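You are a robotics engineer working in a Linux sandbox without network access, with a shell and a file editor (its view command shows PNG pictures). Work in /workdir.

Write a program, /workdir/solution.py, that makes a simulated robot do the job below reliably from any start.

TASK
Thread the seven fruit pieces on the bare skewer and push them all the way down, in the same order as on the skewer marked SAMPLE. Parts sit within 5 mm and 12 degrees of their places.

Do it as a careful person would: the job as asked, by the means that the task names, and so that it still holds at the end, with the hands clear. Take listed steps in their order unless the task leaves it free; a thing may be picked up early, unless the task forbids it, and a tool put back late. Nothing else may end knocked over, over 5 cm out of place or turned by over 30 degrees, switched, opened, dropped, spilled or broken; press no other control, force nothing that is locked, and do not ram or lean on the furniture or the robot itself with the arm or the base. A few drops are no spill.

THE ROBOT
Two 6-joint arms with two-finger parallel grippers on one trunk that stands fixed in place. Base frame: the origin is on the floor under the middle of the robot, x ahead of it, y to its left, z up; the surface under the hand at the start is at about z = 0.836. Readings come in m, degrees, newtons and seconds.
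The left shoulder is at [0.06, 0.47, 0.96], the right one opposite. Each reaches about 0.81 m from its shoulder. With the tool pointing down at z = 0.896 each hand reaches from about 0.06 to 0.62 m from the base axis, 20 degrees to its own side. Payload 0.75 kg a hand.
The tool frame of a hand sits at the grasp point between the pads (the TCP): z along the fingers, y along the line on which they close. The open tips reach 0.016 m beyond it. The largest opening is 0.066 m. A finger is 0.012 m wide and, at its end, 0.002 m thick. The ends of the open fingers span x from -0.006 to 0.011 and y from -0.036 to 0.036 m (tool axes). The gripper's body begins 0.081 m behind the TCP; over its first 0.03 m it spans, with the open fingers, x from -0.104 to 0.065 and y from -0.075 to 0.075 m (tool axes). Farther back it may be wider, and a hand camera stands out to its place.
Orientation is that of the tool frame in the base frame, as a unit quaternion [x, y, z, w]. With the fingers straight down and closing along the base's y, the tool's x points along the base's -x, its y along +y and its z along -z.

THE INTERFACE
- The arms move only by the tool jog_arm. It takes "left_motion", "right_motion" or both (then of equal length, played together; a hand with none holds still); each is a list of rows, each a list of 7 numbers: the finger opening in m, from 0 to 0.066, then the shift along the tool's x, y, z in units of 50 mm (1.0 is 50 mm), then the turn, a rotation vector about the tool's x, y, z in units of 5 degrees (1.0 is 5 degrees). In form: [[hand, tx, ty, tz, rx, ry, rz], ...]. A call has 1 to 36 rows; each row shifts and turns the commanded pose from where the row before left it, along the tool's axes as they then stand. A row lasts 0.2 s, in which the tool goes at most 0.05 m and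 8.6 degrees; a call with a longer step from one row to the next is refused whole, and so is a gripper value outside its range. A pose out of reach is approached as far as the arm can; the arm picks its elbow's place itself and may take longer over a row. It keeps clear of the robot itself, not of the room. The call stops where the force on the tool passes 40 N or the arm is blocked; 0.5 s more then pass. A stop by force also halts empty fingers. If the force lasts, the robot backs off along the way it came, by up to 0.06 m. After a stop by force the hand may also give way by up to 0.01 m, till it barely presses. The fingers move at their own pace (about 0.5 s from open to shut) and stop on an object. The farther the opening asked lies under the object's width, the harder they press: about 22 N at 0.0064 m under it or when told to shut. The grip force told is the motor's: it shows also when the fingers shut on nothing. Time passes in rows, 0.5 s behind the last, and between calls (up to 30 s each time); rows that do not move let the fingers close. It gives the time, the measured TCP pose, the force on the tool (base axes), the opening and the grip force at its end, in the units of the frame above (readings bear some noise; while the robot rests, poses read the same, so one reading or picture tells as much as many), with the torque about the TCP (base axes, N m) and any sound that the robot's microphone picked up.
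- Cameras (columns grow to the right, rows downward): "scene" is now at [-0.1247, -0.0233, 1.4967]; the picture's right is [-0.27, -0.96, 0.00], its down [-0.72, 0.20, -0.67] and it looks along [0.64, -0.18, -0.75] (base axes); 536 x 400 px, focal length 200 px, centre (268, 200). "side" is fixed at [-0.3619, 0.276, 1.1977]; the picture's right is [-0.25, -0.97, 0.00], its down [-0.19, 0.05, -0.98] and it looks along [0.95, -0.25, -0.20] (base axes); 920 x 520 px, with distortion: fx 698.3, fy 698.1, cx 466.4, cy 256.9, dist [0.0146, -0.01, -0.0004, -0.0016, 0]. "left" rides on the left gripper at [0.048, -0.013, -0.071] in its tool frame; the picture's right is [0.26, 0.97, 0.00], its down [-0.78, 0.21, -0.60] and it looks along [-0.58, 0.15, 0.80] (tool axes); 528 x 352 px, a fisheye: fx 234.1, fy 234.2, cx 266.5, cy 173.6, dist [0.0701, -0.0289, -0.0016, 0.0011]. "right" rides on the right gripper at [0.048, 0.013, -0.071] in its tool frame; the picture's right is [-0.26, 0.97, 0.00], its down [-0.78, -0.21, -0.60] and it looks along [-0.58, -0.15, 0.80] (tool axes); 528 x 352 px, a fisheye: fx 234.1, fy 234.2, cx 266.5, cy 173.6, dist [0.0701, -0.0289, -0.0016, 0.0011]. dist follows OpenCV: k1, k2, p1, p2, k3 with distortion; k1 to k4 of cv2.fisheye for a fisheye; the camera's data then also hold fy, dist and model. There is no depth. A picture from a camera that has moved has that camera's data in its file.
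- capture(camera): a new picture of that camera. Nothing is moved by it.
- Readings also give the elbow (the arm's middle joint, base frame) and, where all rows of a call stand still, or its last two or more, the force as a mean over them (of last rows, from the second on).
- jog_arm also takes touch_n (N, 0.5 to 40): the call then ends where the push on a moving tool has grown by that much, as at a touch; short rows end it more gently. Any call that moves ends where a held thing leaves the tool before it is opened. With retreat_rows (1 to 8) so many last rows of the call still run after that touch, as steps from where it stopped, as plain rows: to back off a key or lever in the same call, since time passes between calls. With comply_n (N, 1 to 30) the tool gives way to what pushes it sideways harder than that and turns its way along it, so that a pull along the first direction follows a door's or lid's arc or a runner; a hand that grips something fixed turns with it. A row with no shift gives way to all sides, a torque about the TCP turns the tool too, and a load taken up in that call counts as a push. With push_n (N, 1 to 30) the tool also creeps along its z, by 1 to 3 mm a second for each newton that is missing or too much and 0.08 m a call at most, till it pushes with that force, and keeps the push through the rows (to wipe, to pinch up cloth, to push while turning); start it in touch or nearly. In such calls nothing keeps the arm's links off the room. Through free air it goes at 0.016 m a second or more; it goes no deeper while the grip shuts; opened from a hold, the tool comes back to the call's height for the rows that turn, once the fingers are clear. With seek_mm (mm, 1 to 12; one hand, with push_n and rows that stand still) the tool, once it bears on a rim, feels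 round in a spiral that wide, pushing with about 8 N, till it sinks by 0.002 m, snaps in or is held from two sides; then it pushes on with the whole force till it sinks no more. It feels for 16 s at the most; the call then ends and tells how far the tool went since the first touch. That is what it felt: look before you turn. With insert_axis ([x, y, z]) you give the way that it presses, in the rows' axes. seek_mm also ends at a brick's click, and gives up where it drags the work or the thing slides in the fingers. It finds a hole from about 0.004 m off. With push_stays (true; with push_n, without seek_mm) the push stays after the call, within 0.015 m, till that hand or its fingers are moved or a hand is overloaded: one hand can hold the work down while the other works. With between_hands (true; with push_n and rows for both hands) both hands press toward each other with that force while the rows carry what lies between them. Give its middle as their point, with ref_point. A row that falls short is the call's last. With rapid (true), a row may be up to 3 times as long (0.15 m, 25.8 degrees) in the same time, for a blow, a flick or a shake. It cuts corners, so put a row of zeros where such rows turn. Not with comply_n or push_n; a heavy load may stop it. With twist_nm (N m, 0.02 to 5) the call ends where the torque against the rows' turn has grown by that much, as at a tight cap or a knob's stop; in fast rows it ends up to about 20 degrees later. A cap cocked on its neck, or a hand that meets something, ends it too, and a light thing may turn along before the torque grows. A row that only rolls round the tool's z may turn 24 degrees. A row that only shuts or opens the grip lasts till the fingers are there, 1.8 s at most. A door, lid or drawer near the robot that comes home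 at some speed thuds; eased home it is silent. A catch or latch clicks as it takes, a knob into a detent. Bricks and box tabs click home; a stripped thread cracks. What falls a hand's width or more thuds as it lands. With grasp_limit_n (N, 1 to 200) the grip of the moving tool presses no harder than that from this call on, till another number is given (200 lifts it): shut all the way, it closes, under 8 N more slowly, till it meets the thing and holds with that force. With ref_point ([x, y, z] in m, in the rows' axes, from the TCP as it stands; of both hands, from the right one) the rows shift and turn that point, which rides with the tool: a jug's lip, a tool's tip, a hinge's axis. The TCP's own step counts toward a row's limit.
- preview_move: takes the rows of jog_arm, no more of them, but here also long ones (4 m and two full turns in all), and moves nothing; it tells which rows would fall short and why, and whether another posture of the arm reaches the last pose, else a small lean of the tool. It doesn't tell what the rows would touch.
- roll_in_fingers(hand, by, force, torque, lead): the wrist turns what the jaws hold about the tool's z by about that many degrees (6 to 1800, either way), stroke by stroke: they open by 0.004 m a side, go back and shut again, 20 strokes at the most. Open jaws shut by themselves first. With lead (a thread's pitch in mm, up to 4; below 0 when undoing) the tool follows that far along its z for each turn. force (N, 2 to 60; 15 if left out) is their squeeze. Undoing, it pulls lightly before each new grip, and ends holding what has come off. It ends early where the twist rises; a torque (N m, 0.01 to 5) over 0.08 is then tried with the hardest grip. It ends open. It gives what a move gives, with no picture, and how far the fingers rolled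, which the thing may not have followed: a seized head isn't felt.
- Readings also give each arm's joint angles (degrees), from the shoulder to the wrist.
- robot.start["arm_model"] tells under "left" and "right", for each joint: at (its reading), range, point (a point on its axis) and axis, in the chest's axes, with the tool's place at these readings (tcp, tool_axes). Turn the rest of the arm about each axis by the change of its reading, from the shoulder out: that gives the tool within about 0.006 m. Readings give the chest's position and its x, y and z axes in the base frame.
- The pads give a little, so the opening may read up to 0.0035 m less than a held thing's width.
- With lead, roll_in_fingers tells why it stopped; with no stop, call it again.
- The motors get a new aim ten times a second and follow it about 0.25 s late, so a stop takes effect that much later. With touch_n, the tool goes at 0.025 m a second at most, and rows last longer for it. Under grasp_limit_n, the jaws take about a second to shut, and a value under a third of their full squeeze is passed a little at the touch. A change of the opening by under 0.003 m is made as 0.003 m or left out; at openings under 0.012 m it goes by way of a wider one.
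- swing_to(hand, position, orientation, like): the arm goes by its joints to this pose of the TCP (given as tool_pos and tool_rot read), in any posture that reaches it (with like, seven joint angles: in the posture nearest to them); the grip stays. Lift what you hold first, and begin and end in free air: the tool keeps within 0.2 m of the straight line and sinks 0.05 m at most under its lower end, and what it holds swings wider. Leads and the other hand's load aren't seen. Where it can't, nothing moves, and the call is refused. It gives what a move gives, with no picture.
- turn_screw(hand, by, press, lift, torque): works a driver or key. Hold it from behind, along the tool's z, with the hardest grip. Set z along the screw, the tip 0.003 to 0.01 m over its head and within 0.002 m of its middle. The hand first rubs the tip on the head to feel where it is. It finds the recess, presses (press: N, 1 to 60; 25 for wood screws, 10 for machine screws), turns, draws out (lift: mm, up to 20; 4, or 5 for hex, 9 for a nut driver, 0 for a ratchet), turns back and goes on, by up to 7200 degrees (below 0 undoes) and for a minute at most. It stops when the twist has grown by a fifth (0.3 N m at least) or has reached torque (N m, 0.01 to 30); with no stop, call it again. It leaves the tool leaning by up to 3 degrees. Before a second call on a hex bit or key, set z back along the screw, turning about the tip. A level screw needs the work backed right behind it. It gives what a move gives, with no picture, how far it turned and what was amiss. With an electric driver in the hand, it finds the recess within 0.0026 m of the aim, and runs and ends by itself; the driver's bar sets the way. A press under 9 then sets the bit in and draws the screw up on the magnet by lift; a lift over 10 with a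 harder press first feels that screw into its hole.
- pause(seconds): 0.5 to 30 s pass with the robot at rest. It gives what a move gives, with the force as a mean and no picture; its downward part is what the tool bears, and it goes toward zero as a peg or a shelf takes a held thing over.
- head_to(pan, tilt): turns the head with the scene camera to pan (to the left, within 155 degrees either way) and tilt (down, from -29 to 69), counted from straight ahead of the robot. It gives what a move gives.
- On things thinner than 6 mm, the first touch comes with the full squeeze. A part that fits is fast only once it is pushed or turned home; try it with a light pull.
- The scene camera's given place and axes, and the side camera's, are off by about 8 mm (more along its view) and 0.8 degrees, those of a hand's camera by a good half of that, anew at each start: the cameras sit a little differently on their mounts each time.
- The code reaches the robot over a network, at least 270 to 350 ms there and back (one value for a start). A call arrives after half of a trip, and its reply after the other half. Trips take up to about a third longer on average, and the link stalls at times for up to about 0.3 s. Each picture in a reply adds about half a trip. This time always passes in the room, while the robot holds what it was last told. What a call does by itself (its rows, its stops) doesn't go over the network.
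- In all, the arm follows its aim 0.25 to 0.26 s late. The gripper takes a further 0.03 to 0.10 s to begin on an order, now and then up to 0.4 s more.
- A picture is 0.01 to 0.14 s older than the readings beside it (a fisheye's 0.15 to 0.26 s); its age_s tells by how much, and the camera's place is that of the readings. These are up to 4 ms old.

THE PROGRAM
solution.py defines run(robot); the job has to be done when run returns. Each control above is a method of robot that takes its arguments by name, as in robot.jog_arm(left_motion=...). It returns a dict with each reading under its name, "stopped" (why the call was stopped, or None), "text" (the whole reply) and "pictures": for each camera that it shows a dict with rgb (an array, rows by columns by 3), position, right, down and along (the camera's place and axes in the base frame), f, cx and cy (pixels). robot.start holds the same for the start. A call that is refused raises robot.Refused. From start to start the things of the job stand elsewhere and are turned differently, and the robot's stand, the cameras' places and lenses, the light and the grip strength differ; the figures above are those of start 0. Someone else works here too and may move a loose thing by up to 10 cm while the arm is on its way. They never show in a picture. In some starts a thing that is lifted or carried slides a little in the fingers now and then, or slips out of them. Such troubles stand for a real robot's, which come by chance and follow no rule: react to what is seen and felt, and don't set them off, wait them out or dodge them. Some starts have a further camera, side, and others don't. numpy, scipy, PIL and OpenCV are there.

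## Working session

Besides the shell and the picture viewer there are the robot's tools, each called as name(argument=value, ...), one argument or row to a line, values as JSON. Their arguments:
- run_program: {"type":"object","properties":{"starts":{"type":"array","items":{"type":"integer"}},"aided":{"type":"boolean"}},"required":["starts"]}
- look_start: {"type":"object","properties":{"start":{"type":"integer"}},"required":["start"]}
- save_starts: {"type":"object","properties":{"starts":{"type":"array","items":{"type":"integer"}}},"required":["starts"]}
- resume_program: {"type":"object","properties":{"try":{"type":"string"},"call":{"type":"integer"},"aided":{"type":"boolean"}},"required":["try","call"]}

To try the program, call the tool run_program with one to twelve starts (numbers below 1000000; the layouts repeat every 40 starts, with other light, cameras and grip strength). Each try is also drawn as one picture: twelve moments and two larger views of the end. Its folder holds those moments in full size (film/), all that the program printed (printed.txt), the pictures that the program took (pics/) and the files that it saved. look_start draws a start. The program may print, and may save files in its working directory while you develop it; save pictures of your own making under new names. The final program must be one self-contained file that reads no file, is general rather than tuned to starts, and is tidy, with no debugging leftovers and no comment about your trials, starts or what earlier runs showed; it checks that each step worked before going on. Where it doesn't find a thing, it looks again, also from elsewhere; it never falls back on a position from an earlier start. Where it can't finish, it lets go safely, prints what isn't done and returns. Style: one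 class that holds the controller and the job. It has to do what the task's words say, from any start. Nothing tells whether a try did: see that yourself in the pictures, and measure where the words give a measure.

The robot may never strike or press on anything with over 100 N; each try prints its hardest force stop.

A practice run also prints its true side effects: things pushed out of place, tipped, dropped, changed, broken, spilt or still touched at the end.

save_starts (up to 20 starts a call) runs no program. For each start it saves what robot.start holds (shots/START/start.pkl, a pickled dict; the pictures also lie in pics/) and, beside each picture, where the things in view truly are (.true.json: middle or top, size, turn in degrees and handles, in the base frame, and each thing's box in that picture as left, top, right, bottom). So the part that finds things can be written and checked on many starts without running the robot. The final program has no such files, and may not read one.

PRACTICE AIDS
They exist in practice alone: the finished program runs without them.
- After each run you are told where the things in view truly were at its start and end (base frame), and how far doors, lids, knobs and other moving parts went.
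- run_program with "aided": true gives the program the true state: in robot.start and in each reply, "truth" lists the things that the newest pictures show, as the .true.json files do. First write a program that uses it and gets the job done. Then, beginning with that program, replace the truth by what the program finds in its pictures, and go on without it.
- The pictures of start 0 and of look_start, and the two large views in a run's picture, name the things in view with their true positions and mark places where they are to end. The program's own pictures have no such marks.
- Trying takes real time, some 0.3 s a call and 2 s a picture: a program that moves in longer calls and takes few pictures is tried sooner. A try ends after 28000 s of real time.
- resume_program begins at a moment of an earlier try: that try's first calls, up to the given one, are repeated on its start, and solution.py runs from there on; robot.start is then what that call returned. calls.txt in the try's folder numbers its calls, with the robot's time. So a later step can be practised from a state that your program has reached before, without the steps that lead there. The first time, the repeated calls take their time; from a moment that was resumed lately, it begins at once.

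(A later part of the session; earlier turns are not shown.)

View /workdir/runs/002_start1/pics/000_side.png

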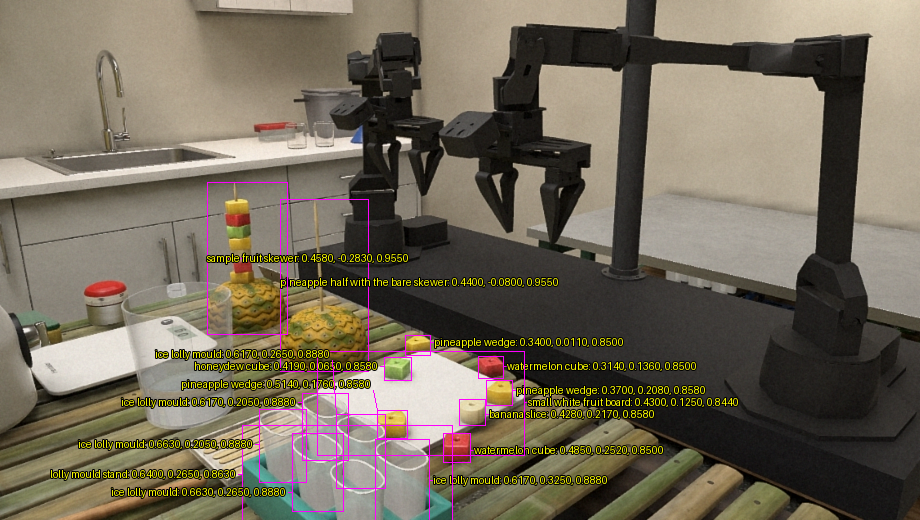

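```bash
cd /workdir; cat > tab.py <<'E'
import pickle, json, glob, numpy as np
for i in range(40):
    s=pickle.load(open(f'shots/{i}/start.pkl','rb'))
    th={}
    for f in glob.glob(f'shots/{i}/pics/*.true.json'):
        for t in json.load(open(f))['things']:
            th[(t['name'],tuple(t['centre']))]=t
    print(i, list(s['pictures']), 'L',s['left_tool_pos'],'R',s['right_tool_pos'],s['head pan, tilt'], s['chest position'])
    out=[]
    for (n,c),t in sorted(th.items()):
        if any(k in n for k in ['skewer','board','wedge','cube','slice']) or True and not any(k in n for k in ['lolly','scale','jug']):
            out.append(f"{n[:14]}{list(c)}y{t.get('yaw')}"+(f"{t.get('size')}" if i<3 else ''))
    print('    '+'; '.join(out))
E
python3 tab.py
```

```text
0 ['scene', 'right', 'left', 'side'] L [0.279, 0.0786, 1.0704] R [0.347, -0.2324, 1.072] [-15.8, 48.3] [0.0001, -0.0, 0.9601]
    banana slice[0.54, -0.009, 0.858]y-104.0[0.03, 0.03, 0.019]; honeydew cube[0.41, 0.161, 0.85]y-174.0[0.027, 0.027, 0.019]; pineapple half[0.48, -0.226, 0.955]y108.0[0.122, 0.122, 0.23]; pineapple wedg[0.419, -0.017, 0.858]y20.0[0.032, 0.034, 0.019]; pineapple wedg[0.527, 0.177, 0.85]y52.0[0.032, 0.034, 0.019]; pineapple wedg[0.541, 0.04, 0.858]y95.0[0.032, 0.034, 0.019]; sample fruit s[0.505, -0.38, 0.955]y-90.0[0.122, 0.122, 0.23]; small white fr[0.48, 0.025, 0.844]y-90.0[0.2, 0.19, 0.008]; watermelon cub[0.446, 0.051, 0.858]y103.0[0.027, 0.027, 0.019]; watermelon cub[0.498, 0.118, 0.858]y68.0[0.027, 0.027, 0.019]
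1 ['scene', 'right', 'left', 'side'] L [0.3513, 0.2271, 1.0707] R [0.2776, -0.0792, 1.0693] [9.1, 51.9] [0.0, -0.0001, 0.9603]
    banana slice[0.428, 0.217, 0.858]y84.0[0.03, 0.03, 0.019]; honeydew cube[0.419, 0.065, 0.858]y-153.0[0.027, 0.027, 0.019]; pineapple half[0.44, -0.08, 0.955]y-90.0[0.122, 0.122, 0.23]; pineapple wedg[0.34, 0.011, 0.85]y-180.0[0.032, 0.034, 0.019]; pineapple wedg[0.37, 0.208, 0.858]y32.0[0.032, 0.034, 0.019]; pineapple wedg[0.514, 0.176, 0.858]y152.0[0.032, 0.034, 0.019]; sample fruit s[0.458, -0.283, 0.955]y-86.0[0.122, 0.122, 0.23]; small white fr[0.43, 0.125, 0.844]y-90.0[0.2, 0.19, 0.008]; watermelon cub[0.314, 0.136, 0.85]y-113.0[0.027, 0.027, 0.019]; watermelon cub[0.485, 0.252, 0.85]y43.0[0.027, 0.027, 0.019]
2 ['scene', 'right', 'left', 'side'] L [0.3155, 0.7286, 1.0592] R [0.2754, -0.0863, 1.0696] [10.2, 46.2] [0.0001, 0.0001, 0.9601]
    banana slice[0.405, 0.064, 0.858]y-89.0[0.03, 0.03, 0.019]; honeydew cube[0.362, 0.182, 0.855]y28.0[0.027, 0.027, 0.019]; pineapple half[0.44, -0.13, 0.955]y-90.0[0.122, 0.122, 0.23]; pineapple wedg[0.342, 0.058, 0.858]y-16.0[0.032, 0.034, 0.019]; pineapple wedg[0.456, 0.221, 0.85]y-141.0[0.032, 0.034, 0.019]; pineapple wedg[0.473, 0.069, 0.858]y46.0[0.032, 0.034, 0.019]; sample fruit s[0.434, -0.374, 0.955]y-90.0[0.122, 0.122, 0.23]; small dish[0.625, 0.035, 0.845]y-90.0[0.1, 0.134, 0.009]; small white fr[0.43, 0.075, 0.844]y-90.0[0.2, 0.19, 0.008]; watermelon cub[0.503, -0.037, 0.854]y39.0[0.027, 0.027, 0.019]; watermelon cub[0.553, 0.182, 0.85]y-138.0[0.027, 0.027, 0.019]
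3 ['scene', 'right', 'left', 'side'] L [0.2618, 0.1241, 1.1231] R [0.3149, -0.1606, 1.0704] [-13.5, 52.3] [0.0001, -0.0001, 0.9601]
    banana slice[0.559, 0.111, 0.849]y11.0; honeydew cube[0.341, 0.055, 0.858]y36.0; pineapple half[0.439, -0.129, 0.955]y-90.0; pineapple wedg[0.321, 0.144, 0.854]y-4.0; pineapple wedg[0.409, 0.185, 0.855]y110.0; pineapple wedg[0.483, 0.167, 0.858]y-169.0; sample fruit s[0.388, -0.329, 0.955]y-84.0; small white fr[0.43, 0.075, 0.844]y-90.0; watermelon cub[0.349, -0.016, 0.858]y36.0; watermelon cub[0.465, 0.018, 0.858]y16.0
4 ['scene', 'right', 'left', 'side'] L [0.3145, 0.1623, 1.0697] R [0.2712, -0.1001, 1.1137] [9.1, 54.9] [0.0001, 0.0001, 0.9599]
    banana slice[0.449, 0.241, 0.858]y16.0; honeydew cube[0.495, 0.253, 0.858]y-91.0; pineapple half[0.44, -0.03, 0.955]y-90.0; pineapple wedg[0.333, 0.004, 0.85]y-100.0; pineapple wedg[0.35, 0.287, 0.854]y-17.0; pineapple wedg[0.442, 0.064, 0.855]y-21.0; sample fruit s[0.455, -0.23, 0.955]y-90.0; small white fr[0.43, 0.175, 0.844]y-90.0; watermelon cub[0.321, 0.091, 0.854]y-46.0; watermelon cub[0.521, 0.193, 0.858]y-18.0
5 ['scene', 'right', 'left', 'side'] L [0.2634, 0.1219, 1.0704] R [0.3137, -0.1628, 1.0707] [-6.1, 42.5] [-0.0001, -0.0, 0.96]
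    banana slice[0.439, -0.007, 0.858]y122.0; honeydew cube[0.377, 0.047, 0.858]y149.0; pineapple half[0.44, -0.13, 0.955]y-90.0; pineapple wedg[0.317, 0.184, 0.85]y-141.0; pineapple wedg[0.325, -0.025, 0.852]y137.0; pineapple wedg[0.346, -0.123, 0.85]y80.0; sample fruit s[0.418, -0.334, 0.955]y-93.0; small white fr[0.43, 0.075, 0.844]y-90.0; watermelon cub[0.402, 0.211, 0.85]y95.0; watermelon cub[0.46, 0.168, 0.858]y-6.0
6 ['scene', 'right', 'left', 'side'] L [0.2639, 0.1206, 1.07] R [0.3034, -0.1826, 1.0708] [-7.0, 41.2] [-0.0001, -0.0, 0.96]
    banana slice[0.498, -0.032, 0.858]y-39.0; honeydew cube[0.336, 0.095, 0.857]y151.0; pineapple half[0.44, -0.18, 0.955]y-90.0; pineapple wedg[0.343, -0.146, 0.85]y86.0; pineapple wedg[0.345, -0.043, 0.858]y94.0; pineapple wedg[0.563, 0.059, 0.848]y-90.0; sample fruit s[0.451, -0.378, 0.955]y-91.0; small white fr[0.43, 0.025, 0.844]y-90.0; watermelon cub[0.364, 0.171, 0.85]y-97.0; watermelon cub[0.469, 0.039, 0.858]y-37.0
7 ['scene', 'right', 'left', 'side'] L [0.3055, 0.1788, 1.0704] R [0.2801, -0.0688, 1.0694] [20.5, 46.9] [0.0, 0.0002, 0.96]
    banana slice[0.322, 0.218, 0.852]y-85.0; honeydew cube[0.498, 0.328, 0.85]y-118.0; pineapple half[0.44, -0.03, 0.955]y-90.0; pineapple wedg[0.34, 0.059, 0.85]y-47.0; pineapple wedg[0.342, 0.319, 0.85]y-51.0; pineapple wedg[0.405, 0.063, 0.854]y-86.0; sample fruit s[0.439, -0.221, 0.955]y-90.0; small white fr[0.43, 0.175, 0.844]y-90.0; watermelon cub[0.426, 0.173, 0.858]y123.0; watermelon cub[0.459, 0.099, 0.858]y35.0
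8 ['scene', 'right', 'left', 'side'] L [0.2711, 0.1017, 1.0697] R [0.313, -0.1636, 1.0703] [-0.8, 53.0] [0.0001, 0.0001, 0.9599]
    banana slice[0.486, 0.14, 0.853]y-119.0; honeydew cube[0.351, -0.049, 0.858]y-132.0; pineapple half[0.474, -0.182, 0.955]y-91.0; pineapple wedg[0.406, -0.004, 0.858]y97.0; pineapple wedg[0.487, 0.004, 0.858]y125.0; pineapple wedg[0.52, 0.07, 0.858]y88.0; sample fruit s[0.421, -0.373, 0.955]y-92.0; small white fr[0.43, 0.025, 0.844]y-90.0; watermelon cub[0.329, 0.091, 0.856]y-58.0; watermelon cub[0.41, 0.048, 0.858]y16.0
9 ['scene', 'right', 'left', 'side'] L [0.2692, 0.1076, 1.0699] R [0.3129, -0.1648, 1.071] [-12.4, 47.8] [-0.0, 0.0001, 0.9601]
    banana slice[0.45, 0.209, 0.85]y117.0; honeydew cube[0.459, 0.019, 0.858]y-136.0; pineapple half[0.44, -0.13, 0.955]y-90.0; pineapple wedg[0.368, -0.036, 0.855]y-66.0; pineapple wedg[0.42, 0.093, 0.858]y-150.0; pineapple wedg[0.509, 0.181, 0.856]y163.0; sample fruit s[0.433, -0.328, 0.955]y-96.0; small white fr[0.43, 0.075, 0.844]y-90.0; watermelon cub[0.393, 0.153, 0.858]y-171.0; watermelon cub[0.509, -0.037, 0.854]y41.0
10 ['scene', 'right', 'left', 'side'] L [0.2824, 0.0657, 1.069] R [0.3718, -0.2605, 1.0706] [-13.3, 54.4] [-0.0001, -0.0, 0.9601]
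    banana slice[0.495, -0.1, 0.858]y-117.0; honeydew cube[0.521, -0.049, 0.858]y-32.0; pineapple half[0.44, -0.23, 0.955]y-90.0; pineapple wedg[0.319, 0.017, 0.853]y145.0; pineapple wedg[0.333, -0.156, 0.85]y112.0; pineapple wedg[0.429, -0.064, 0.858]y27.0; sample fruit s[0.424, -0.383, 0.955]y-92.0; small white fr[0.43, -0.025, 0.844]y-90.0; watermelon cub[0.385, 0.099, 0.85]y24.0; watermelon cub[0.554, 0.108, 0.85]y104.0
11 ['scene', 'right', 'left', 'side'] L [0.2689, 0.107, 1.1026] R [0.3078, -0.1739, 1.0706] [10.9, 50.0] [-0.0001, -0.0, 0.96]
    banana slice[0.456, 0.182, 0.855]y61.0; honeydew cube[0.507, 0.186, 0.854]y-78.0; pineapple half[0.44, -0.13, 0.955]y-90.0; pineapple wedg[0.387, 0.104, 0.858]y-106.0; pineapple wedg[0.449, 0.067, 0.858]y-67.0; pineapple wedg[0.511, 0.051, 0.858]y-64.0; sample fruit s[0.384, -0.372, 0.955]y-91.0; small white fr[0.43, 0.075, 0.844]y-90.0; watermelon cub[0.306, -0.011, 0.85]y65.0; watermelon cub[0.323, 0.154, 0.854]y-1.0
12 ['scene', 'right', 'left', 'side'] L [0.2721, 0.0997, 1.0699] R [0.2626, -0.1213, 1.07] [11.2, 51.8] [-0.0001, 0.0, 0.96]
    banana slice[0.477, 0.088, 0.858]y-139.0; honeydew cube[0.439, 0.032, 0.858]y145.0; pineapple half[0.44, -0.13, 0.955]y-90.0; pineapple wedg[0.369, -0.033, 0.855]y-98.0; pineapple wedg[0.382, 0.097, 0.858]y-32.0; pineapple wedg[0.522, -0.017, 0.858]y-59.0; sample fruit s[0.438, -0.329, 0.955]y-87.0; small white fr[0.43, 0.075, 0.844]y-90.0; watermelon cub[0.317, 0.132, 0.85]y74.0; watermelon cub[0.338, 0.195, 0.85]y117.0
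13 ['scene', 'right', 'left', 'side'] L [0.2665, 0.1138, 1.1176] R [0.2714, -0.0993, 1.0698] [-8.0, 44.7] [0.0002, 0.0001, 0.96]
    banana slice[0.446, 0.111, 0.858]y-161.0; honeydew cube[0.365, -0.005, 0.858]y-106.0; pineapple half[0.44, -0.13, 0.955]y-90.0; pineapple wedg[0.369, 0.216, 0.85]y-12.0; pineapple wedg[0.493, -0.035, 0.854]y-78.0; pineapple wedg[0.524, 0.113, 0.858]y-77.0; sample fruit s[0.423, -0.329, 0.955]y-87.0; small white fr[0.43, 0.075, 0.844]y-90.0; watermelon cub[0.317, 0.018, 0.846]y-180.0; watermelon cub[0.428, 0.213, 0.85]y-51.0
14 ['scene', 'right', 'left', 'side'] L [0.2785, 0.0804, 1.0693] R [0.2673, -0.1104, 1.07] [-1.4, 39.0] [-0.0001, 0.0001, 0.9601]
    banana slice[0.491, 0.201, 0.85]y126.0; honeydew cube[0.513, 0.035, 0.858]y-26.0; pineapple half[0.44, -0.13, 0.955]y-90.0; pineapple wedg[0.328, 0.091, 0.855]y-168.0; pineapple wedg[0.425, 0.211, 0.85]y61.0; pineapple wedg[0.491, 0.129, 0.858]y128.0; sample fruit s[0.461, -0.332, 0.955]y-90.0; small white fr[0.43, 0.075, 0.844]y-90.0; watermelon cub[0.326, 0.001, 0.855]y176.0; watermelon cub[0.401, -0.016, 0.858]y-145.0
15 ['scene', 'right', 'left', 'side'] L [0.3173, 0.1573, 1.0694] R [0.2805, -0.0664, 1.0688] [1.8, 49.5] [0.0001, 0.0002, 0.96]
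    banana slice[0.426, 0.211, 0.858]y-62.0; honeydew cube[0.38, 0.091, 0.858]y165.0; pineapple half[0.44, -0.08, 0.955]y-90.0; pineapple wedg[0.321, 0.059, 0.854]y-18.0; pineapple wedg[0.326, 0.184, 0.855]y-125.0; pineapple wedg[0.502, 0.205, 0.858]y99.0; sample fruit s[0.466, -0.231, 0.955]y-91.0; small white fr[0.43, 0.125, 0.844]y-90.0; watermelon cub[0.432, 0.138, 0.858]y-166.0; watermelon cub[0.546, 0.118, 0.852]y44.0
16 ['scene', 'right', 'left', 'side'] L [0.2859, 0.044, 1.0696] R [0.3291, -0.2577, 1.1084] [-1.7, 48.5] [0.0001, 0.0001, 0.9601]
    banana slice[0.343, -0.187, 0.85]y175.0; honeydew cube[0.547, -0.03, 0.852]y62.0; pineapple half[0.461, -0.247, 0.955]y2.0; pineapple wedg[0.323, -0.121, 0.852]y60.0; pineapple wedg[0.355, 0.098, 0.85]y-109.0; pineapple wedg[0.546, 0.041, 0.85]y173.0; sample fruit s[0.454, -0.429, 0.955]y-86.0; small white fr[0.43, -0.025, 0.844]y-90.0; watermelon cub[0.427, -0.094, 0.858]y124.0; watermelon cub[0.497, 0.112, 0.85]y49.0
17 ['scene', 'right', 'left', 'side'] L [0.3564, 0.2191, 1.0707] R [0.2668, -0.1115, 1.07] [-7.2, 41.6] [0.0, 0.0, 0.96]
    banana slice[0.375, 0.19, 0.853]y-3.0; honeydew cube[0.497, 0.017, 0.858]y-159.0; pineapple half[0.44, -0.13, 0.955]y-90.0; pineapple wedg[0.354, -0.021, 0.858]y159.0; pineapple wedg[0.357, 0.05, 0.858]y-159.0; pineapple wedg[0.501, 0.103, 0.858]y146.0; sample fruit s[0.455, -0.33, 0.955]y-90.0; small white fr[0.43, 0.075, 0.844]y-90.0; watermelon cub[0.468, 0.22, 0.85]y-103.0; watermelon cub[0.49, 0.168, 0.858]y88.0
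18 ['scene', 'right', 'left', 'side'] L [0.2807, 0.2167, 1.135] R [0.2796, -0.0705, 1.0691] [14.6, 37.0] [-0.0002, 0.0, 0.9602]
    banana slice[0.57, 0.311, 0.85]y-49.0; honeydew cube[0.477, 0.081, 0.858]y130.0; pineapple half[0.54, -0.03, 0.955]y-90.0; pineapple wedg[0.414, 0.107, 0.85]y103.0; pineapple wedg[0.502, 0.324, 0.85]y-121.0; pineapple wedg[0.578, 0.172, 0.858]y-118.0; sample fruit s[0.539, -0.227, 0.955]y-90.0; small white fr[0.53, 0.175, 0.844]y-90.0; watermelon cub[0.436, 0.238, 0.857]y166.0; watermelon cub[0.622, 0.295, 0.85]y171.0
19 ['scene', 'right', 'left', 'side'] L [0.261, 0.1271, 1.0705] R [0.2725, -0.0959, 1.07] [-6.2, 52.3] [0.0001, 0.0001, 0.96]
    banana slice[0.397, 0.153, 0.858]y-170.0; honeydew cube[0.323, 0.101, 0.854]y-35.0; pineapple half[0.44, -0.13, 0.955]y-90.0; pineapple wedg[0.323, 0.166, 0.852]y-126.0; pineapple wedg[0.359, 0.217, 0.85]y173.0; pineapple wedg[0.366, 0.03, 0.858]y-20.0; sample fruit s[0.388, -0.281, 0.955]y-88.0; small white fr[0.43, 0.075, 0.844]y-90.0; watermelon cub[0.427, 0.216, 0.85]y1.0; watermelon cub[0.546, 0.025, 0.852]y61.0
20 ['scene', 'right', 'left', 'side'] L [0.278, 0.0811, 1.0693] R [0.3562, -0.2174, 1.0705] [-12.5, 44.9] [0.0002, 0.0002, 0.96]
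    banana slice[0.385, 0.177, 0.85]y-13.0; honeydew cube[0.417, 0.059, 0.858]y21.0; pineapple half[0.44, -0.18, 0.955]y-90.0; pineapple wedg[0.327, -0.133, 0.849]y149.0; pineapple wedg[0.425, -0.072, 0.858]y5.0; pineapple wedg[0.516, 0.038, 0.858]y90.0; sample fruit s[0.438, -0.428, 0.955]y-95.0; small white fr[0.43, 0.025, 0.844]y-90.0; watermelon cub[0.31, -0.001, 0.85]y-51.0; watermelon cub[0.319, 0.091, 0.854]y-161.0
21 ['scene', 'right', 'left', 'side'] L [0.2877, 0.0296, 1.0687] R [0.3224, -0.2674, 1.1243] [-4.2, 53.6] [0.0002, -0.0001, 0.96]
    banana slice[0.433, 0.141, 0.852]y-148.0; honeydew cube[0.312, 0.098, 0.85]y105.0; pineapple half[0.44, -0.18, 0.955]y-90.0; pineapple wedg[0.362, -0.032, 0.858]y-117.0; pineapple wedg[0.477, -0.087, 0.855]y-157.0; pineapple wedg[0.505, 0.155, 0.85]y105.0; sample fruit s[0.467, -0.378, 0.955]y-88.0; small white fr[0.43, 0.025, 0.844]y-90.0; watermelon cub[0.307, -0.038, 0.849]y134.0; watermelon cub[0.428, 0.053, 0.858]y32.0
22 ['scene', 'right', 'left', 'side'] L [0.3116, 0.1686, 1.0916] R [0.274, -0.0902, 1.07] [-9.3, 49.9] [-0.0001, -0.0001, 0.9602]
    banana slice[0.341, -0.055, 0.85]y7.0; honeydew cube[0.306, 0.096, 0.85]y92.0; pineapple half[0.44, -0.13, 0.955]y-90.0; pineapple wedg[0.372, 0.202, 0.85]y-177.0; pineapple wedg[0.428, -0.036, 0.854]y-176.0; pineapple wedg[0.498, 0.164, 0.858]y-42.0; sample fruit s[0.461, -0.331, 0.955]y-90.0; small white fr[0.43, 0.075, 0.844]y-90.0; watermelon cub[0.434, 0.072, 0.858]y-156.0; watermelon cub[0.508, 0.028, 0.858]y75.0
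23 ['scene', 'right', 'left', 'side'] L [0.302, 0.1864, 1.121] R [0.2793, -0.0727, 1.0695] [22.5, 46.0] [-0.0002, 0.0001, 0.9598]
    banana slice[0.378, 0.102, 0.858]y-167.0; honeydew cube[0.321, 0.188, 0.854]y157.0; pineapple half[0.44, -0.03, 0.955]y-90.0; pineapple wedg[0.321, 0.262, 0.852]y114.0; pineapple wedg[0.397, 0.186, 0.858]y-37.0; pineapple wedg[0.404, 0.296, 0.85]y163.0; sample fruit s[0.457, -0.223, 0.955]y-90.0; small white fr[0.43, 0.175, 0.844]y-90.0; watermelon cub[0.32, 0.032, 0.85]y-145.0; watermelon cub[0.341, -0.05, 0.85]y136.0
24 ['scene', 'right', 'left', 'side'] L [0.2758, 0.0901, 1.1017] R [0.2579, -0.1321, 1.107] [4.9, 40.6] [-0.0, 0.0, 0.9599]
    banana slice[0.428, 0.114, 0.858]y34.0; honeydew cube[0.417, 0.194, 0.852]y37.0; pineapple half[0.44, -0.13, 0.955]y-90.0; pineapple wedg[0.326, 0.121, 0.854]y170.0; pineapple wedg[0.345, 0.0, 0.858]y-72.0; pineapple wedg[0.547, 0.095, 0.85]y-130.0; sample fruit s[0.455, -0.33, 0.955]y-90.0; small white fr[0.43, 0.075, 0.844]y-90.0; watermelon cub[0.329, -0.096, 0.85]y90.0; watermelon cub[0.343, 0.19, 0.853]y-33.0
25 ['scene', 'right', 'left', 'side'] L [0.2996, 0.1897, 1.1018] R [0.2781, -0.0765, 1.0692] [-11.2, 38.8] [-0.0001, -0.0002, 0.9601]
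    banana slice[0.424, 0.041, 0.858]y-11.0; honeydew cube[0.541, 0.052, 0.858]y-145.0; pineapple half[0.49, -0.08, 0.955]y-90.0; pineapple wedg[0.402, 0.206, 0.858]y170.0; pineapple wedg[0.587, 0.078, 0.851]y94.0; pineapple wedg[0.592, 0.23, 0.85]y-164.0; sample fruit s[0.48, -0.286, 0.955]y-92.0; small white fr[0.48, 0.125, 0.844]y-90.0; watermelon cub[0.365, -0.013, 0.848]y-18.0; watermelon cub[0.484, 0.112, 0.858]y-33.0
26 ['scene', 'right', 'left', 'side'] L [0.2675, 0.1118, 1.1148] R [0.2645, -0.1179, 1.1143] [-0.8, 51.8] [-0.0001, 0.0001, 0.9601]
    banana slice[0.387, 0.098, 0.858]y145.0; honeydew cube[0.546, 0.024, 0.852]y131.0; pineapple half[0.44, -0.13, 0.955]y-90.0; pineapple wedg[0.323, 0.114, 0.852]y-46.0; pineapple wedg[0.364, -0.033, 0.855]y-79.0; pineapple wedg[0.407, 0.227, 0.85]y104.0; sample fruit s[0.452, -0.333, 0.955]y-91.0; small white fr[0.43, 0.075, 0.844]y-90.0; watermelon cub[0.302, 0.028, 0.847]y90.0; watermelon cub[0.501, 0.162, 0.858]y117.0
27 ['scene', 'right', 'left', 'side'] L [0.3036, 0.1825, 1.0699] R [0.2699, -0.103, 1.0696] [-7.2, 41.7] [0.0001, -0.0001, 0.96]
    banana slice[0.356, 0.087, 0.858]y-22.0; honeydew cube[0.462, 0.209, 0.85]y18.0; pineapple half[0.44, -0.13, 0.955]y-90.0; pineapple wedg[0.345, -0.033, 0.855]y-133.0; pineapple wedg[0.498, 0.028, 0.858]y69.0; pineapple wedg[0.513, 0.149, 0.858]y-67.0; sample fruit s[0.416, -0.329, 0.955]y-91.0; small white fr[0.43, 0.075, 0.844]y-90.0; watermelon cub[0.322, 0.163, 0.852]y-61.0; watermelon cub[0.512, 0.205, 0.85]y0.0
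28 ['scene', 'right', 'left', 'side'] L [0.3057, 0.7386, 1.0839] R [0.2806, -0.0662, 1.0695] [-3.3, 41.4] [0.0001, 0.0001, 0.9601]
    banana slice[0.555, 0.035, 0.858]y36.0; honeydew cube[0.362, -0.045, 0.85]y26.0; pineapple half[0.49, -0.13, 0.955]y-90.0; pineapple wedg[0.388, 0.184, 0.854]y35.0; pineapple wedg[0.555, 0.212, 0.85]y-168.0; pineapple wedg[0.568, 0.142, 0.858]y153.0; sample fruit s[0.484, -0.333, 0.955]y-88.0; small white fr[0.48, 0.075, 0.844]y-90.0; watermelon cub[0.49, 0.19, 0.853]y105.0; watermelon cub[0.508, 0.086, 0.858]y66.0
29 ['scene', 'right', 'left', 'side'] L [0.3098, 0.1715, 1.0973] R [0.2649, -0.1154, 1.1205] [9.8, 41.7] [-0.0002, -0.0001, 0.9599]
    banana slice[0.42, 0.05, 0.858]y127.0; honeydew cube[0.376, -0.049, 0.85]y73.0; pineapple half[0.47, -0.129, 0.955]y-90.0; pineapple wedg[0.478, 0.216, 0.85]y-27.0; pineapple wedg[0.571, -0.016, 0.858]y-10.0; pineapple wedg[0.588, 0.041, 0.854]y164.0; sample fruit s[0.469, -0.286, 0.955]y-91.0; small white fr[0.48, 0.075, 0.844]y-90.0; watermelon cub[0.389, 0.154, 0.858]y162.0; watermelon cub[0.523, 0.157, 0.858]y164.0
30 ['scene', 'right', 'left', 'side'] L [0.2805, 0.0694, 1.0694] R [0.311, -0.1683, 1.0704] [-17.2, 56.0] [0.0002, -0.0002, 0.9598]
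    banana slice[0.333, 0.155, 0.85]y-151.0; honeydew cube[0.471, 0.175, 0.85]y82.0; pineapple half[0.44, -0.18, 0.955]y-90.0; pineapple wedg[0.311, -0.051, 0.85]y154.0; pineapple wedg[0.338, 0.003, 0.858]y-177.0; pineapple wedg[0.533, 0.142, 0.85]y-151.0; sample fruit s[0.461, -0.379, 0.955]y-92.0; small white fr[0.43, 0.025, 0.844]y-90.0; watermelon cub[0.453, 0.12, 0.858]y-153.0; watermelon cub[0.53, -0.071, 0.854]y-10.0
31 ['scene', 'right', 'left', 'side'] L [0.2847, 0.0496, 1.0699] R [0.3342, -0.2508, 1.0721] [-7.2, 43.0] [-0.0002, 0.0, 0.9602]
    banana slice[0.511, -0.088, 0.858]y155.0; honeydew cube[0.466, -0.015, 0.858]y15.0; pineapple half[0.355, -0.245, 0.955]y-59.0; pineapple wedg[0.416, -0.1, 0.858]y-176.0; pineapple wedg[0.451, 0.119, 0.85]y7.0; pineapple wedg[0.472, 0.048, 0.858]y-20.0; sample fruit s[0.465, -0.432, 0.955]y-93.0; small white fr[0.43, -0.025, 0.844]y-90.0; watermelon cub[0.306, -0.062, 0.85]y-104.0; watermelon cub[0.358, 0.109, 0.85]y36.0
32 ['scene', 'right', 'left', 'side'] L [0.3523, 0.2259, 1.0702] R [0.2849, -0.0459, 1.0948] [11.2, 49.7] [-0.0001, 0.0001, 0.9599]
    banana slice[0.42, 0.044, 0.858]y-69.0; honeydew cube[0.38, 0.125, 0.858]y9.0; pineapple half[0.461, -0.081, 0.955]y-88.0; pineapple wedg[0.53, 0.019, 0.851]y-175.0; pineapple wedg[0.535, 0.244, 0.85]y-132.0; pineapple wedg[0.542, 0.126, 0.847]y88.0; sample fruit s[0.443, -0.282, 0.955]y-91.0; small white fr[0.43, 0.125, 0.844]y-90.0; watermelon cub[0.372, 0.281, 0.85]y18.0; watermelon cub[0.386, 0.233, 0.855]y-21.0
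33 ['scene', 'right', 'left', 'side'] L [0.269, 0.1078, 1.0711] R [0.2601, -0.1278, 1.0716] [3.0, 44.6] [-0.0001, -0.0002, 0.9601]
    banana slice[0.458, 0.065, 0.858]y74.0; honeydew cube[0.38, 0.022, 0.858]y92.0; pineapple half[0.457, -0.176, 0.955]y17.0; pineapple wedg[0.362, 0.225, 0.85]y114.0; pineapple wedg[0.434, -0.033, 0.855]y99.0; pineapple wedg[0.546, 0.023, 0.853]y118.0; sample fruit s[0.455, -0.33, 0.955]y-90.0; small white fr[0.43, 0.075, 0.844]y-90.0; watermelon cub[0.318, 0.074, 0.846]y-90.0; watermelon cub[0.45, 0.192, 0.852]y-122.0
34 ['scene', 'right', 'left', 'side'] L [0.2704, 0.1046, 1.0698] R [0.2669, -0.1112, 1.0996] [-8.6, 53.8] [0.0002, 0.0, 0.96]
    banana slice[0.489, 0.105, 0.858]y7.0; honeydew cube[0.446, -0.016, 0.858]y-142.0; pineapple half[0.426, -0.161, 0.955]y-90.0; pineapple wedg[0.394, 0.189, 0.85]y162.0; pineapple wedg[0.424, 0.099, 0.858]y-5.0; pineapple wedg[0.497, 0.179, 0.856]y144.0; sample fruit s[0.455, -0.33, 0.955]y-90.0; small white fr[0.43, 0.075, 0.844]y-90.0; watermelon cub[0.325, -0.076, 0.846]y90.0; watermelon cub[0.351, 0.089, 0.858]y67.0
35 ['scene', 'right', 'left', 'side'] L [0.3103, 0.1701, 1.1194] R [0.273, -0.0948, 1.07] [-7.3, 45.1] [0.0001, 0.0001, 0.9601]
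    banana slice[0.5, 0.141, 0.858]y-70.0; honeydew cube[0.417, 0.074, 0.858]y162.0; pineapple half[0.44, -0.13, 0.955]y-90.0; pineapple wedg[0.382, 0.007, 0.858]y12.0; pineapple wedg[0.506, -0.029, 0.856]y-35.0; pineapple wedg[0.531, 0.228, 0.85]y-95.0; sample fruit s[0.452, -0.333, 0.955]y-88.0; small white fr[0.43, 0.075, 0.844]y-90.0; watermelon cub[0.316, 0.039, 0.85]y-61.0; watermelon cub[0.368, 0.215, 0.85]y53.0
36 ['scene', 'right', 'left', 'side'] L [0.2695, 0.1082, 1.0696] R [0.2632, -0.1207, 1.1079] [2.2, 40.3] [-0.0001, 0.0001, 0.9601]
    banana slice[0.327, -0.142, 0.85]y34.0; honeydew cube[0.377, 0.134, 0.854]y180.0; pineapple half[0.44, -0.18, 0.955]y-90.0; pineapple wedg[0.346, -0.018, 0.858]y-94.0; pineapple wedg[0.443, 0.15, 0.85]y89.0; pineapple wedg[0.529, -0.008, 0.857]y-62.0; sample fruit s[0.445, -0.38, 0.955]y-89.0; small white fr[0.43, 0.025, 0.844]y-90.0; watermelon cub[0.417, 0.049, 0.858]y-179.0; watermelon cub[0.471, 0.038, 0.858]y-67.0
37 ['scene', 'right', 'left', 'side'] L [0.2884, 0.0221, 1.0683] R [0.288, -0.2061, 1.1391] [-7.2, 38.0] [0.0001, -0.0002, 0.9603]
    banana slice[0.425, 0.032, 0.858]y-123.0; honeydew cube[0.325, -0.133, 0.849]y-9.0; pineapple half[0.44, -0.23, 0.955]y-90.0; pineapple wedg[0.319, -0.195, 0.85]y115.0; pineapple wedg[0.328, 0.086, 0.85]y28.0; pineapple wedg[0.348, 0.017, 0.858]y-178.0; sample fruit s[0.453, -0.431, 0.955]y-94.0; small white fr[0.43, -0.025, 0.844]y-90.0; watermelon cub[0.345, -0.032, 0.858]y79.0; watermelon cub[0.429, 0.118, 0.85]y-54.0
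38 ['scene', 'right', 'left', 'side'] L [0.2817, 0.0673, 1.0688] R [0.3161, -0.1592, 1.0706] [7.8, 48.8] [0.0, -0.0, 0.9599]
    banana slice[0.339, -0.127, 0.847]y-11.0; honeydew cube[0.474, 0.12, 0.858]y144.0; pineapple half[0.456, -0.168, 0.955]y-90.0; pineapple wedg[0.375, 0.074, 0.858]y94.0; pineapple wedg[0.458, -0.03, 0.858]y55.0; pineapple wedg[0.543, 0.026, 0.847]y92.0; sample fruit s[0.398, -0.332, 0.955]y-90.0; small white fr[0.43, 0.025, 0.844]y-90.0; watermelon cub[0.366, -0.083, 0.853]y-90.0; watermelon cub[0.415, 0.135, 0.854]y92.0
39 ['scene', 'right', 'left', 'side'] L [0.265, 0.1181, 1.0709] R [0.2762, -0.0837, 1.1057] [9.0, 40.5] [-0.0, 0.0, 0.96]
    banana slice[0.375, 0.204, 0.854]y100.0; honeydew cube[0.462, 0.185, 0.858]y24.0; pineapple half[0.436, -0.11, 0.955]y-104.0; pineapple wedg[0.391, 0.123, 0.858]y-73.0; pineapple wedg[0.429, 0.255, 0.85]y5.0; pineapple wedg[0.517, 0.221, 0.858]y170.0; sample fruit s[0.513, -0.281, 0.955]y-84.0; small white fr[0.48, 0.125, 0.844]y-90.0; watermelon cub[0.397, 0.021, 0.856]y-41.0; watermelon cub[0.595, 0.118, 0.852]y42.0
```

```bash
cd /workdir; cat > tab2.py <<'E'
import pickle, json, glob, numpy as np
from collections import Counter
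names=Counter()
for i in range(40):
    th={}
    for f in glob.glob(f'shots/{i}/pics/*.true.json'):
        for t in json.load(open(f))['things']:
            th[(t['name'],tuple(t['centre']))]=t
    out=[]
    for (n,c),t in sorted(th.items()):
        names[n]+=1
        if any(k in n for k in ['wedge','cube','slice']):
            out.append(f"{n[:5]} t{t['tilt']} z{t['foot_top_z']}")
    print(i,'; '.join(out))
print(names)
E
python3 tab2.py
python3 - <<'E'
import cv2, numpy as np
for k in range(2):
    ims=[cv2.resize(cv2.imread(f'/workdir/shots/{i}/pics/000_side.png'),None,fx=0.66,fy=0.66,interpolation=cv2.INTER_AREA) for i in range(k*9+2,k*9+11)]
    cv2.imwrite(f'/workdir/m_side{k}.png',np.vstack([np.hstack(ims[j*3:j*3+3]) for j in range(3)]))
E
```

```text
0 banan t0 z[0.848, 0.867]; honey t0 z[0.84, 0.859]; pinea t0 z[0.848, 0.867]; pinea t0 z[0.84, 0.859]; pinea t0 z[0.848, 0.867]; water t0 z[0.848, 0.867]; water t0 z[0.848, 0.867]
1 banan t0 z[0.848, 0.867]; honey t0 z[0.848, 0.867]; pinea t0 z[0.84, 0.859]; pinea t0 z[0.848, 0.867]; pinea t0 z[0.848, 0.867]; water t0 z[0.84, 0.859]; water t0 z[0.84, 0.859]
2 banan t0 z[0.848, 0.867]; honey t21 z[0.84, 0.871]; pinea t0 z[0.848, 0.867]; pinea t0 z[0.84, 0.859]; pinea t0 z[0.848, 0.867]; water t16 z[0.84, 0.869]; water t0 z[0.84, 0.859]
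3 banan t8 z[0.837, 0.86]; honey t0 z[0.848, 0.867]; pinea t17 z[0.84, 0.868]; pinea t22 z[0.839, 0.871]; pinea t0 z[0.848, 0.867]; water t0 z[0.848, 0.867]; water t0 z[0.848, 0.867]
4 banan t0 z[0.848, 0.867]; honey t0 z[0.848, 0.867]; pinea t0 z[0.84, 0.859]; pinea t22 z[0.837, 0.87]; pinea t16 z[0.84, 0.87]; water t15 z[0.84, 0.868]; water t0 z[0.848, 0.867]
5 banan t0 z[0.848, 0.867]; honey t0 z[0.848, 0.867]; pinea t0 z[0.84, 0.859]; pinea t66 z[0.827, 0.877]; pinea t0 z[0.84, 0.859]; water t0 z[0.84, 0.859]; water t0 z[0.848, 0.867]
6 banan t0 z[0.848, 0.867]; honey t0 z[0.848, 0.867]; pinea t0 z[0.84, 0.859]; pinea t0 z[0.848, 0.867]; pinea t25 z[0.833, 0.864]; water t0 z[0.84, 0.859]; water t0 z[0.848, 0.867]
7 banan t30 z[0.836, 0.869]; honey t0 z[0.84, 0.859]; pinea t0 z[0.84, 0.859]; pinea t0 z[0.84, 0.859]; pinea t18 z[0.84, 0.868]; water t0 z[0.848, 0.867]; water t0 z[0.848, 0.867]
8 banan t19 z[0.837, 0.868]; honey t0 z[0.848, 0.867]; pinea t0 z[0.848, 0.867]; pinea t0 z[0.848, 0.867]; pinea t0 z[0.848, 0.867]; water t21 z[0.84, 0.871]; water t0 z[0.848, 0.867]
9 banan t0 z[0.84, 0.859]; honey t0 z[0.848, 0.867]; pinea t22 z[0.839, 0.871]; pinea t0 z[0.848, 0.867]; pinea t21 z[0.84, 0.872]; water t0 z[0.848, 0.867]; water t16 z[0.84, 0.869]
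10 banan t0 z[0.848, 0.867]; honey t0 z[0.848, 0.867]; pinea t20 z[0.837, 0.869]; pinea t0 z[0.84, 0.859]; pinea t0 z[0.848, 0.867]; water t0 z[0.84, 0.859]; water t0 z[0.84, 0.859]
11 banan t26 z[0.838, 0.873]; honey t21 z[0.84, 0.868]; pinea t0 z[0.848, 0.867]; pinea t0 z[0.848, 0.867]; pinea t0 z[0.848, 0.867]; water t0 z[0.84, 0.859]; water t21 z[0.84, 0.867]
12 banan t0 z[0.848, 0.867]; honey t0 z[0.848, 0.867]; pinea t23 z[0.839, 0.871]; pinea t0 z[0.848, 0.867]; pinea t0 z[0.848, 0.867]; water t0 z[0.84, 0.859]; water t0 z[0.84, 0.859]
13 banan t0 z[0.848, 0.867]; honey t0 z[0.848, 0.867]; pinea t0 z[0.84, 0.859]; pinea t21 z[0.839, 0.87]; pinea t0 z[0.848, 0.867]; water t24 z[0.832, 0.861]; water t0 z[0.84, 0.859]
14 banan t0 z[0.84, 0.859]; honey t0 z[0.848, 0.867]; pinea t25 z[0.839, 0.872]; pinea t0 z[0.84, 0.859]; pinea t0 z[0.848, 0.867]; water t27 z[0.84, 0.869]; water t0 z[0.848, 0.867]
15 banan t0 z[0.848, 0.867]; honey t0 z[0.848, 0.867]; pinea t16 z[0.839, 0.869]; pinea t17 z[0.839, 0.871]; pinea t0 z[0.848, 0.867]; water t0 z[0.848, 0.867]; water t36 z[0.833, 0.871]
16 banan t0 z[0.84, 0.859]; honey t42 z[0.832, 0.871]; pinea t26 z[0.834, 0.87]; pinea t0 z[0.84, 0.859]; pinea t0 z[0.84, 0.859]; water t0 z[0.848, 0.867]; water t0 z[0.84, 0.859]
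17 banan t19 z[0.839, 0.867]; honey t0 z[0.848, 0.867]; pinea t0 z[0.848, 0.867]; pinea t0 z[0.848, 0.867]; pinea t0 z[0.848, 0.867]; water t0 z[0.84, 0.859]; water t0 z[0.848, 0.867]
18 banan t0 z[0.84, 0.859]; honey t0 z[0.848, 0.867]; pinea t0 z[0.84, 0.859]; pinea t0 z[0.84, 0.859]; pinea t0 z[0.848, 0.867]; water t0 z[0.848, 0.867]; water t0 z[0.84, 0.859]
19 banan t0 z[0.848, 0.867]; honey t16 z[0.84, 0.869]; pinea t31 z[0.833, 0.871]; pinea t0 z[0.84, 0.859]; pinea t0 z[0.848, 0.867]; water t0 z[0.84, 0.859]; water t39 z[0.833, 0.872]
20 banan t0 z[0.84, 0.859]; honey t0 z[0.848, 0.867]; pinea t23 z[0.831, 0.867]; pinea t0 z[0.848, 0.867]; pinea t0 z[0.848, 0.867]; water t0 z[0.84, 0.859]; water t20 z[0.84, 0.867]
21 banan t19 z[0.837, 0.868]; honey t0 z[0.84, 0.859]; pinea t0 z[0.848, 0.867]; pinea t15 z[0.84, 0.87]; pinea t0 z[0.84, 0.859]; water t22 z[0.833, 0.865]; water t0 z[0.848, 0.867]
22 banan t0 z[0.84, 0.859]; honey t0 z[0.84, 0.859]; pinea t0 z[0.84, 0.859]; pinea t18 z[0.84, 0.869]; pinea t0 z[0.848, 0.867]; water t0 z[0.848, 0.867]; water t0 z[0.848, 0.867]
23 banan t0 z[0.848, 0.867]; honey t16 z[0.84, 0.868]; pinea t26 z[0.833, 0.87]; pinea t0 z[0.848, 0.867]; pinea t0 z[0.84, 0.859]; water t0 z[0.84, 0.859]; water t0 z[0.84, 0.859]
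24 banan t0 z[0.848, 0.867]; honey t19 z[0.836, 0.867]; pinea t26 z[0.837, 0.871]; pinea t0 z[0.848, 0.867]; pinea t0 z[0.84, 0.859]; water t0 z[0.84, 0.859]; water t19 z[0.838, 0.868]
25 banan t0 z[0.848, 0.867]; honey t0 z[0.848, 0.867]; pinea t0 z[0.848, 0.867]; pinea t91 z[0.828, 0.874]; pinea t0 z[0.84, 0.859]; water t28 z[0.831, 0.864]; water t0 z[0.848, 0.867]
26 banan t0 z[0.848, 0.867]; honey t37 z[0.833, 0.871]; pinea t38 z[0.831, 0.874]; pinea t23 z[0.839, 0.871]; pinea t0 z[0.84, 0.859]; water t28 z[0.832, 0.861]; water t0 z[0.848, 0.867]
27 banan t0 z[0.848, 0.867]; honey t0 z[0.84, 0.859]; pinea t25 z[0.838, 0.872]; pinea t0 z[0.848, 0.867]; pinea t0 z[0.848, 0.867]; water t30 z[0.834, 0.87]; water t0 z[0.84, 0.859]
28 banan t0 z[0.848, 0.867]; honey t0 z[0.84, 0.859]; pinea t25 z[0.837, 0.871]; pinea t0 z[0.84, 0.859]; pinea t0 z[0.848, 0.867]; water t19 z[0.838, 0.867]; water t0 z[0.848, 0.867]
29 banan t0 z[0.848, 0.867]; honey t0 z[0.84, 0.859]; pinea t0 z[0.84, 0.859]; pinea t0 z[0.848, 0.867]; pinea t17 z[0.839, 0.869]; water t0 z[0.848, 0.867]; water t0 z[0.848, 0.867]
30 banan t0 z[0.84, 0.859]; honey t0 z[0.84, 0.859]; pinea t0 z[0.84, 0.859]; pinea t0 z[0.848, 0.867]; pinea t0 z[0.84, 0.859]; water t0 z[0.848, 0.867]; water t36 z[0.837, 0.872]
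31 banan t0 z[0.848, 0.867]; honey t0 z[0.848, 0.867]; pinea t0 z[0.848, 0.867]; pinea t0 z[0.84, 0.859]; pinea t0 z[0.848, 0.867]; water t0 z[0.84, 0.859]; water t0 z[0.84, 0.859]
32 banan t0 z[0.848, 0.867]; honey t0 z[0.848, 0.867]; pinea t74 z[0.828, 0.874]; pinea t0 z[0.84, 0.859]; pinea t24 z[0.832, 0.863]; water t0 z[0.84, 0.859]; water t20 z[0.84, 0.87]
33 banan t0 z[0.848, 0.867]; honey t0 z[0.848, 0.867]; pinea t0 z[0.84, 0.859]; pinea t22 z[0.84, 0.871]; pinea t32 z[0.833, 0.873]; water t25 z[0.831, 0.86]; water t19 z[0.837, 0.867]
34 banan t0 z[0.848, 0.867]; honey t0 z[0.848, 0.867]; pinea t0 z[0.84, 0.859]; pinea t0 z[0.848, 0.867]; pinea t22 z[0.839, 0.874]; water t24 z[0.832, 0.86]; water t0 z[0.848, 0.867]
35 banan t0 z[0.848, 0.867]; honey t0 z[0.848, 0.867]; pinea t0 z[0.848, 0.867]; pinea t22 z[0.839, 0.874]; pinea t0 z[0.84, 0.859]; water t0 z[0.84, 0.859]; water t0 z[0.84, 0.859]
36 banan t0 z[0.84, 0.859]; honey t26 z[0.84, 0.869]; pinea t0 z[0.848, 0.867]; pinea t0 z[0.84, 0.859]; pinea t22 z[0.839, 0.874]; water t0 z[0.848, 0.867]; water t0 z[0.848, 0.867]
37 banan t0 z[0.848, 0.867]; honey t8 z[0.837, 0.86]; pinea t0 z[0.84, 0.859]; pinea t0 z[0.84, 0.859]; pinea t0 z[0.848, 0.867]; water t0 z[0.848, 0.867]; water t0 z[0.84, 0.859]
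38 banan t24 z[0.831, 0.863]; honey t0 z[0.848, 0.867]; pinea t0 z[0.848, 0.867]; pinea t0 z[0.848, 0.867]; pinea t25 z[0.831, 0.863]; water t71 z[0.837, 0.868]; water t24 z[0.84, 0.868]
39 banan t22 z[0.839, 0.87]; honey t0 z[0.848, 0.867]; pinea t0 z[0.848, 0.867]; pinea t0 z[0.84, 0.859]; pinea t0 z[0.848, 0.867]; water t24 z[0.84, 0.873]; water t35 z[0.833, 0.87]
Counter({'pineapple wedge': 120, 'ice lolly mould': 99, 'watermelon cube': 80, 'lolly stick': 71, 'banana slice': 40, 'honeydew cube': 40, 'pineapple half with the bare skewer': 40, 'sample fruit skewer': 40, 'small white fruit board': 40, 'measuring jug': 27, 'kitchen scale tare button': 12, 'lolly mould stand': 7, 'kitchen scale': 1, 'small dish': 1})
```

View /workdir/m_side0.png

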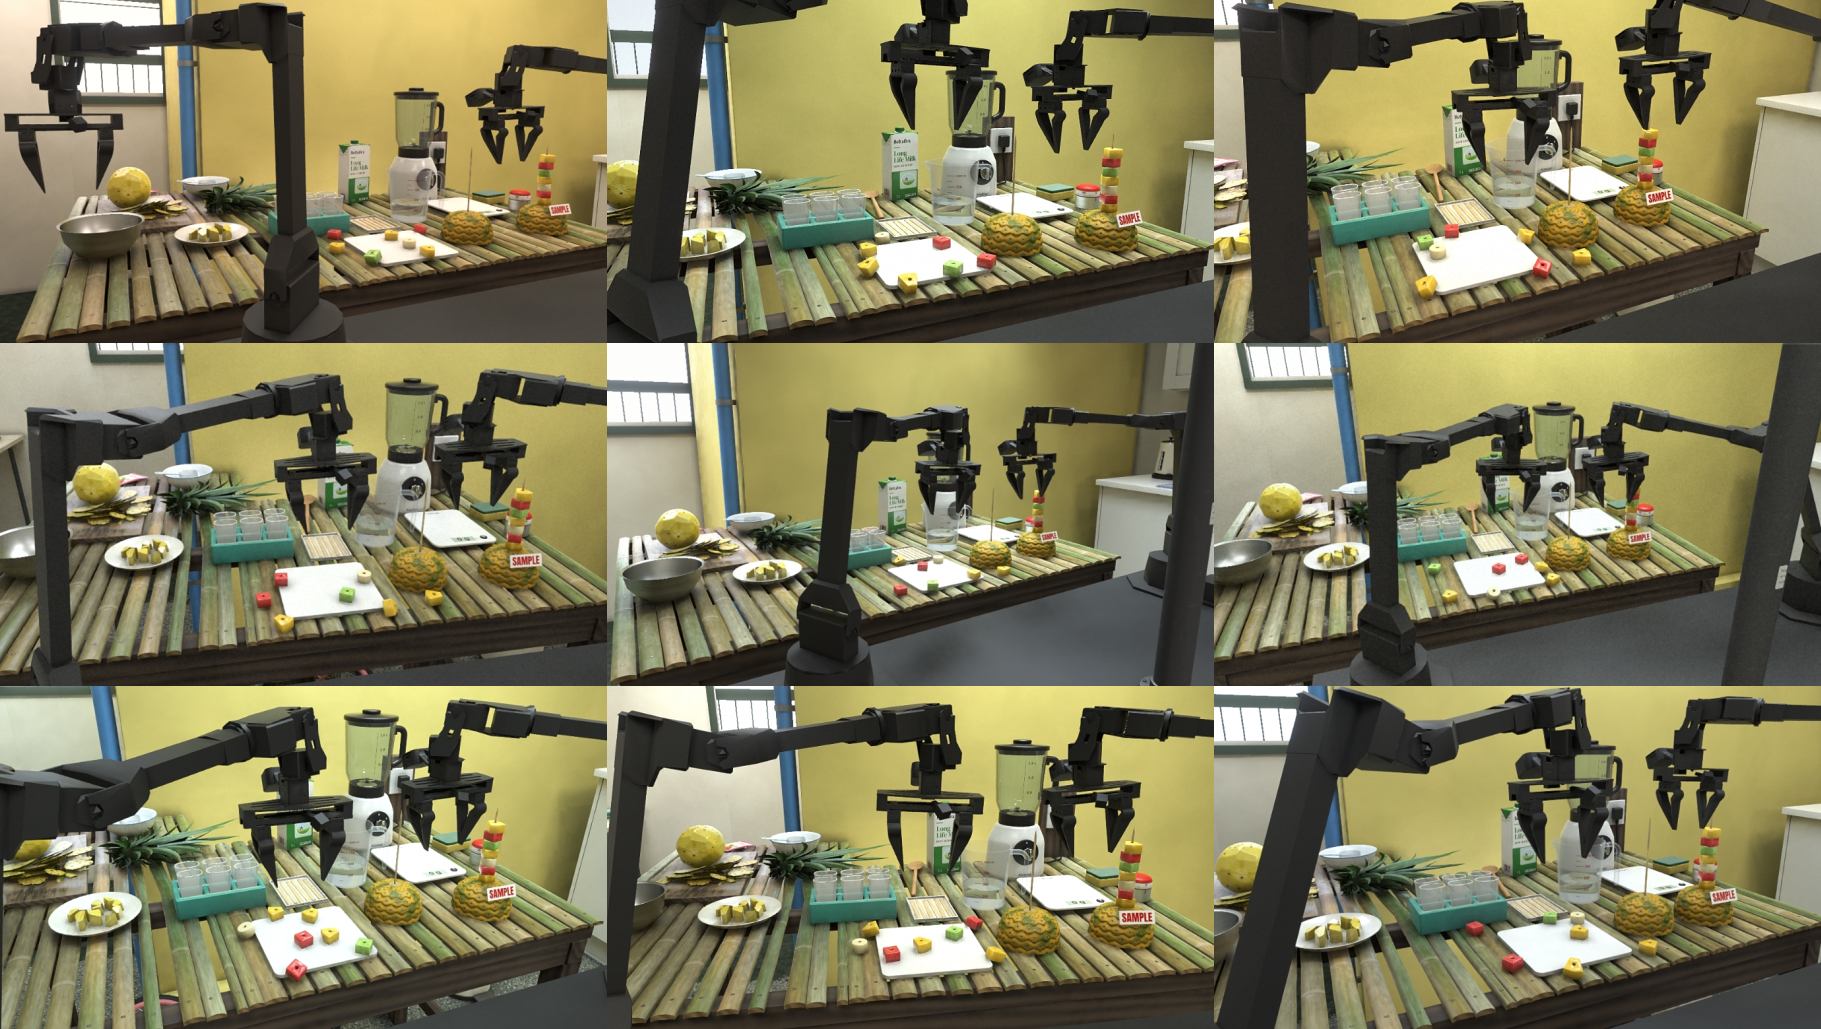

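```bash
cd /workdir; python3 - <<'E'
import cv2, numpy as np, json
tiles=[]
for i in range(40):
    im=cv2.imread(f'/workdir/shots/{i}/pics/000_side.png')
    t=[t for t in json.load(open(f'shots/{i}/pics/000_side.true.json'))['things'] if t['name'].startswith('sample')]
    if not t: tiles.append(np.zeros((400,160,3),np.uint8)); continue
    l,tp,r,b=t[0]['box']
    c=im[max(tp,0):b,max(l,0):r]
    tiles.append(cv2.resize(c,(160,400),interpolation=cv2.INTER_CUBIC))
cv2.imwrite('m_sample.png',np.vstack([np.hstack(tiles[j*10:j*10+10]) for j in range(4)]))
im=cv2.imread('shots/1/pics/000_side.png')
cv2.imwrite('z1.png',cv2.resize(im[170:480,180:540],None,fx=4,fy=4,interpolation=cv2.INTER_CUBIC))
E
```

```text
(no output)
```

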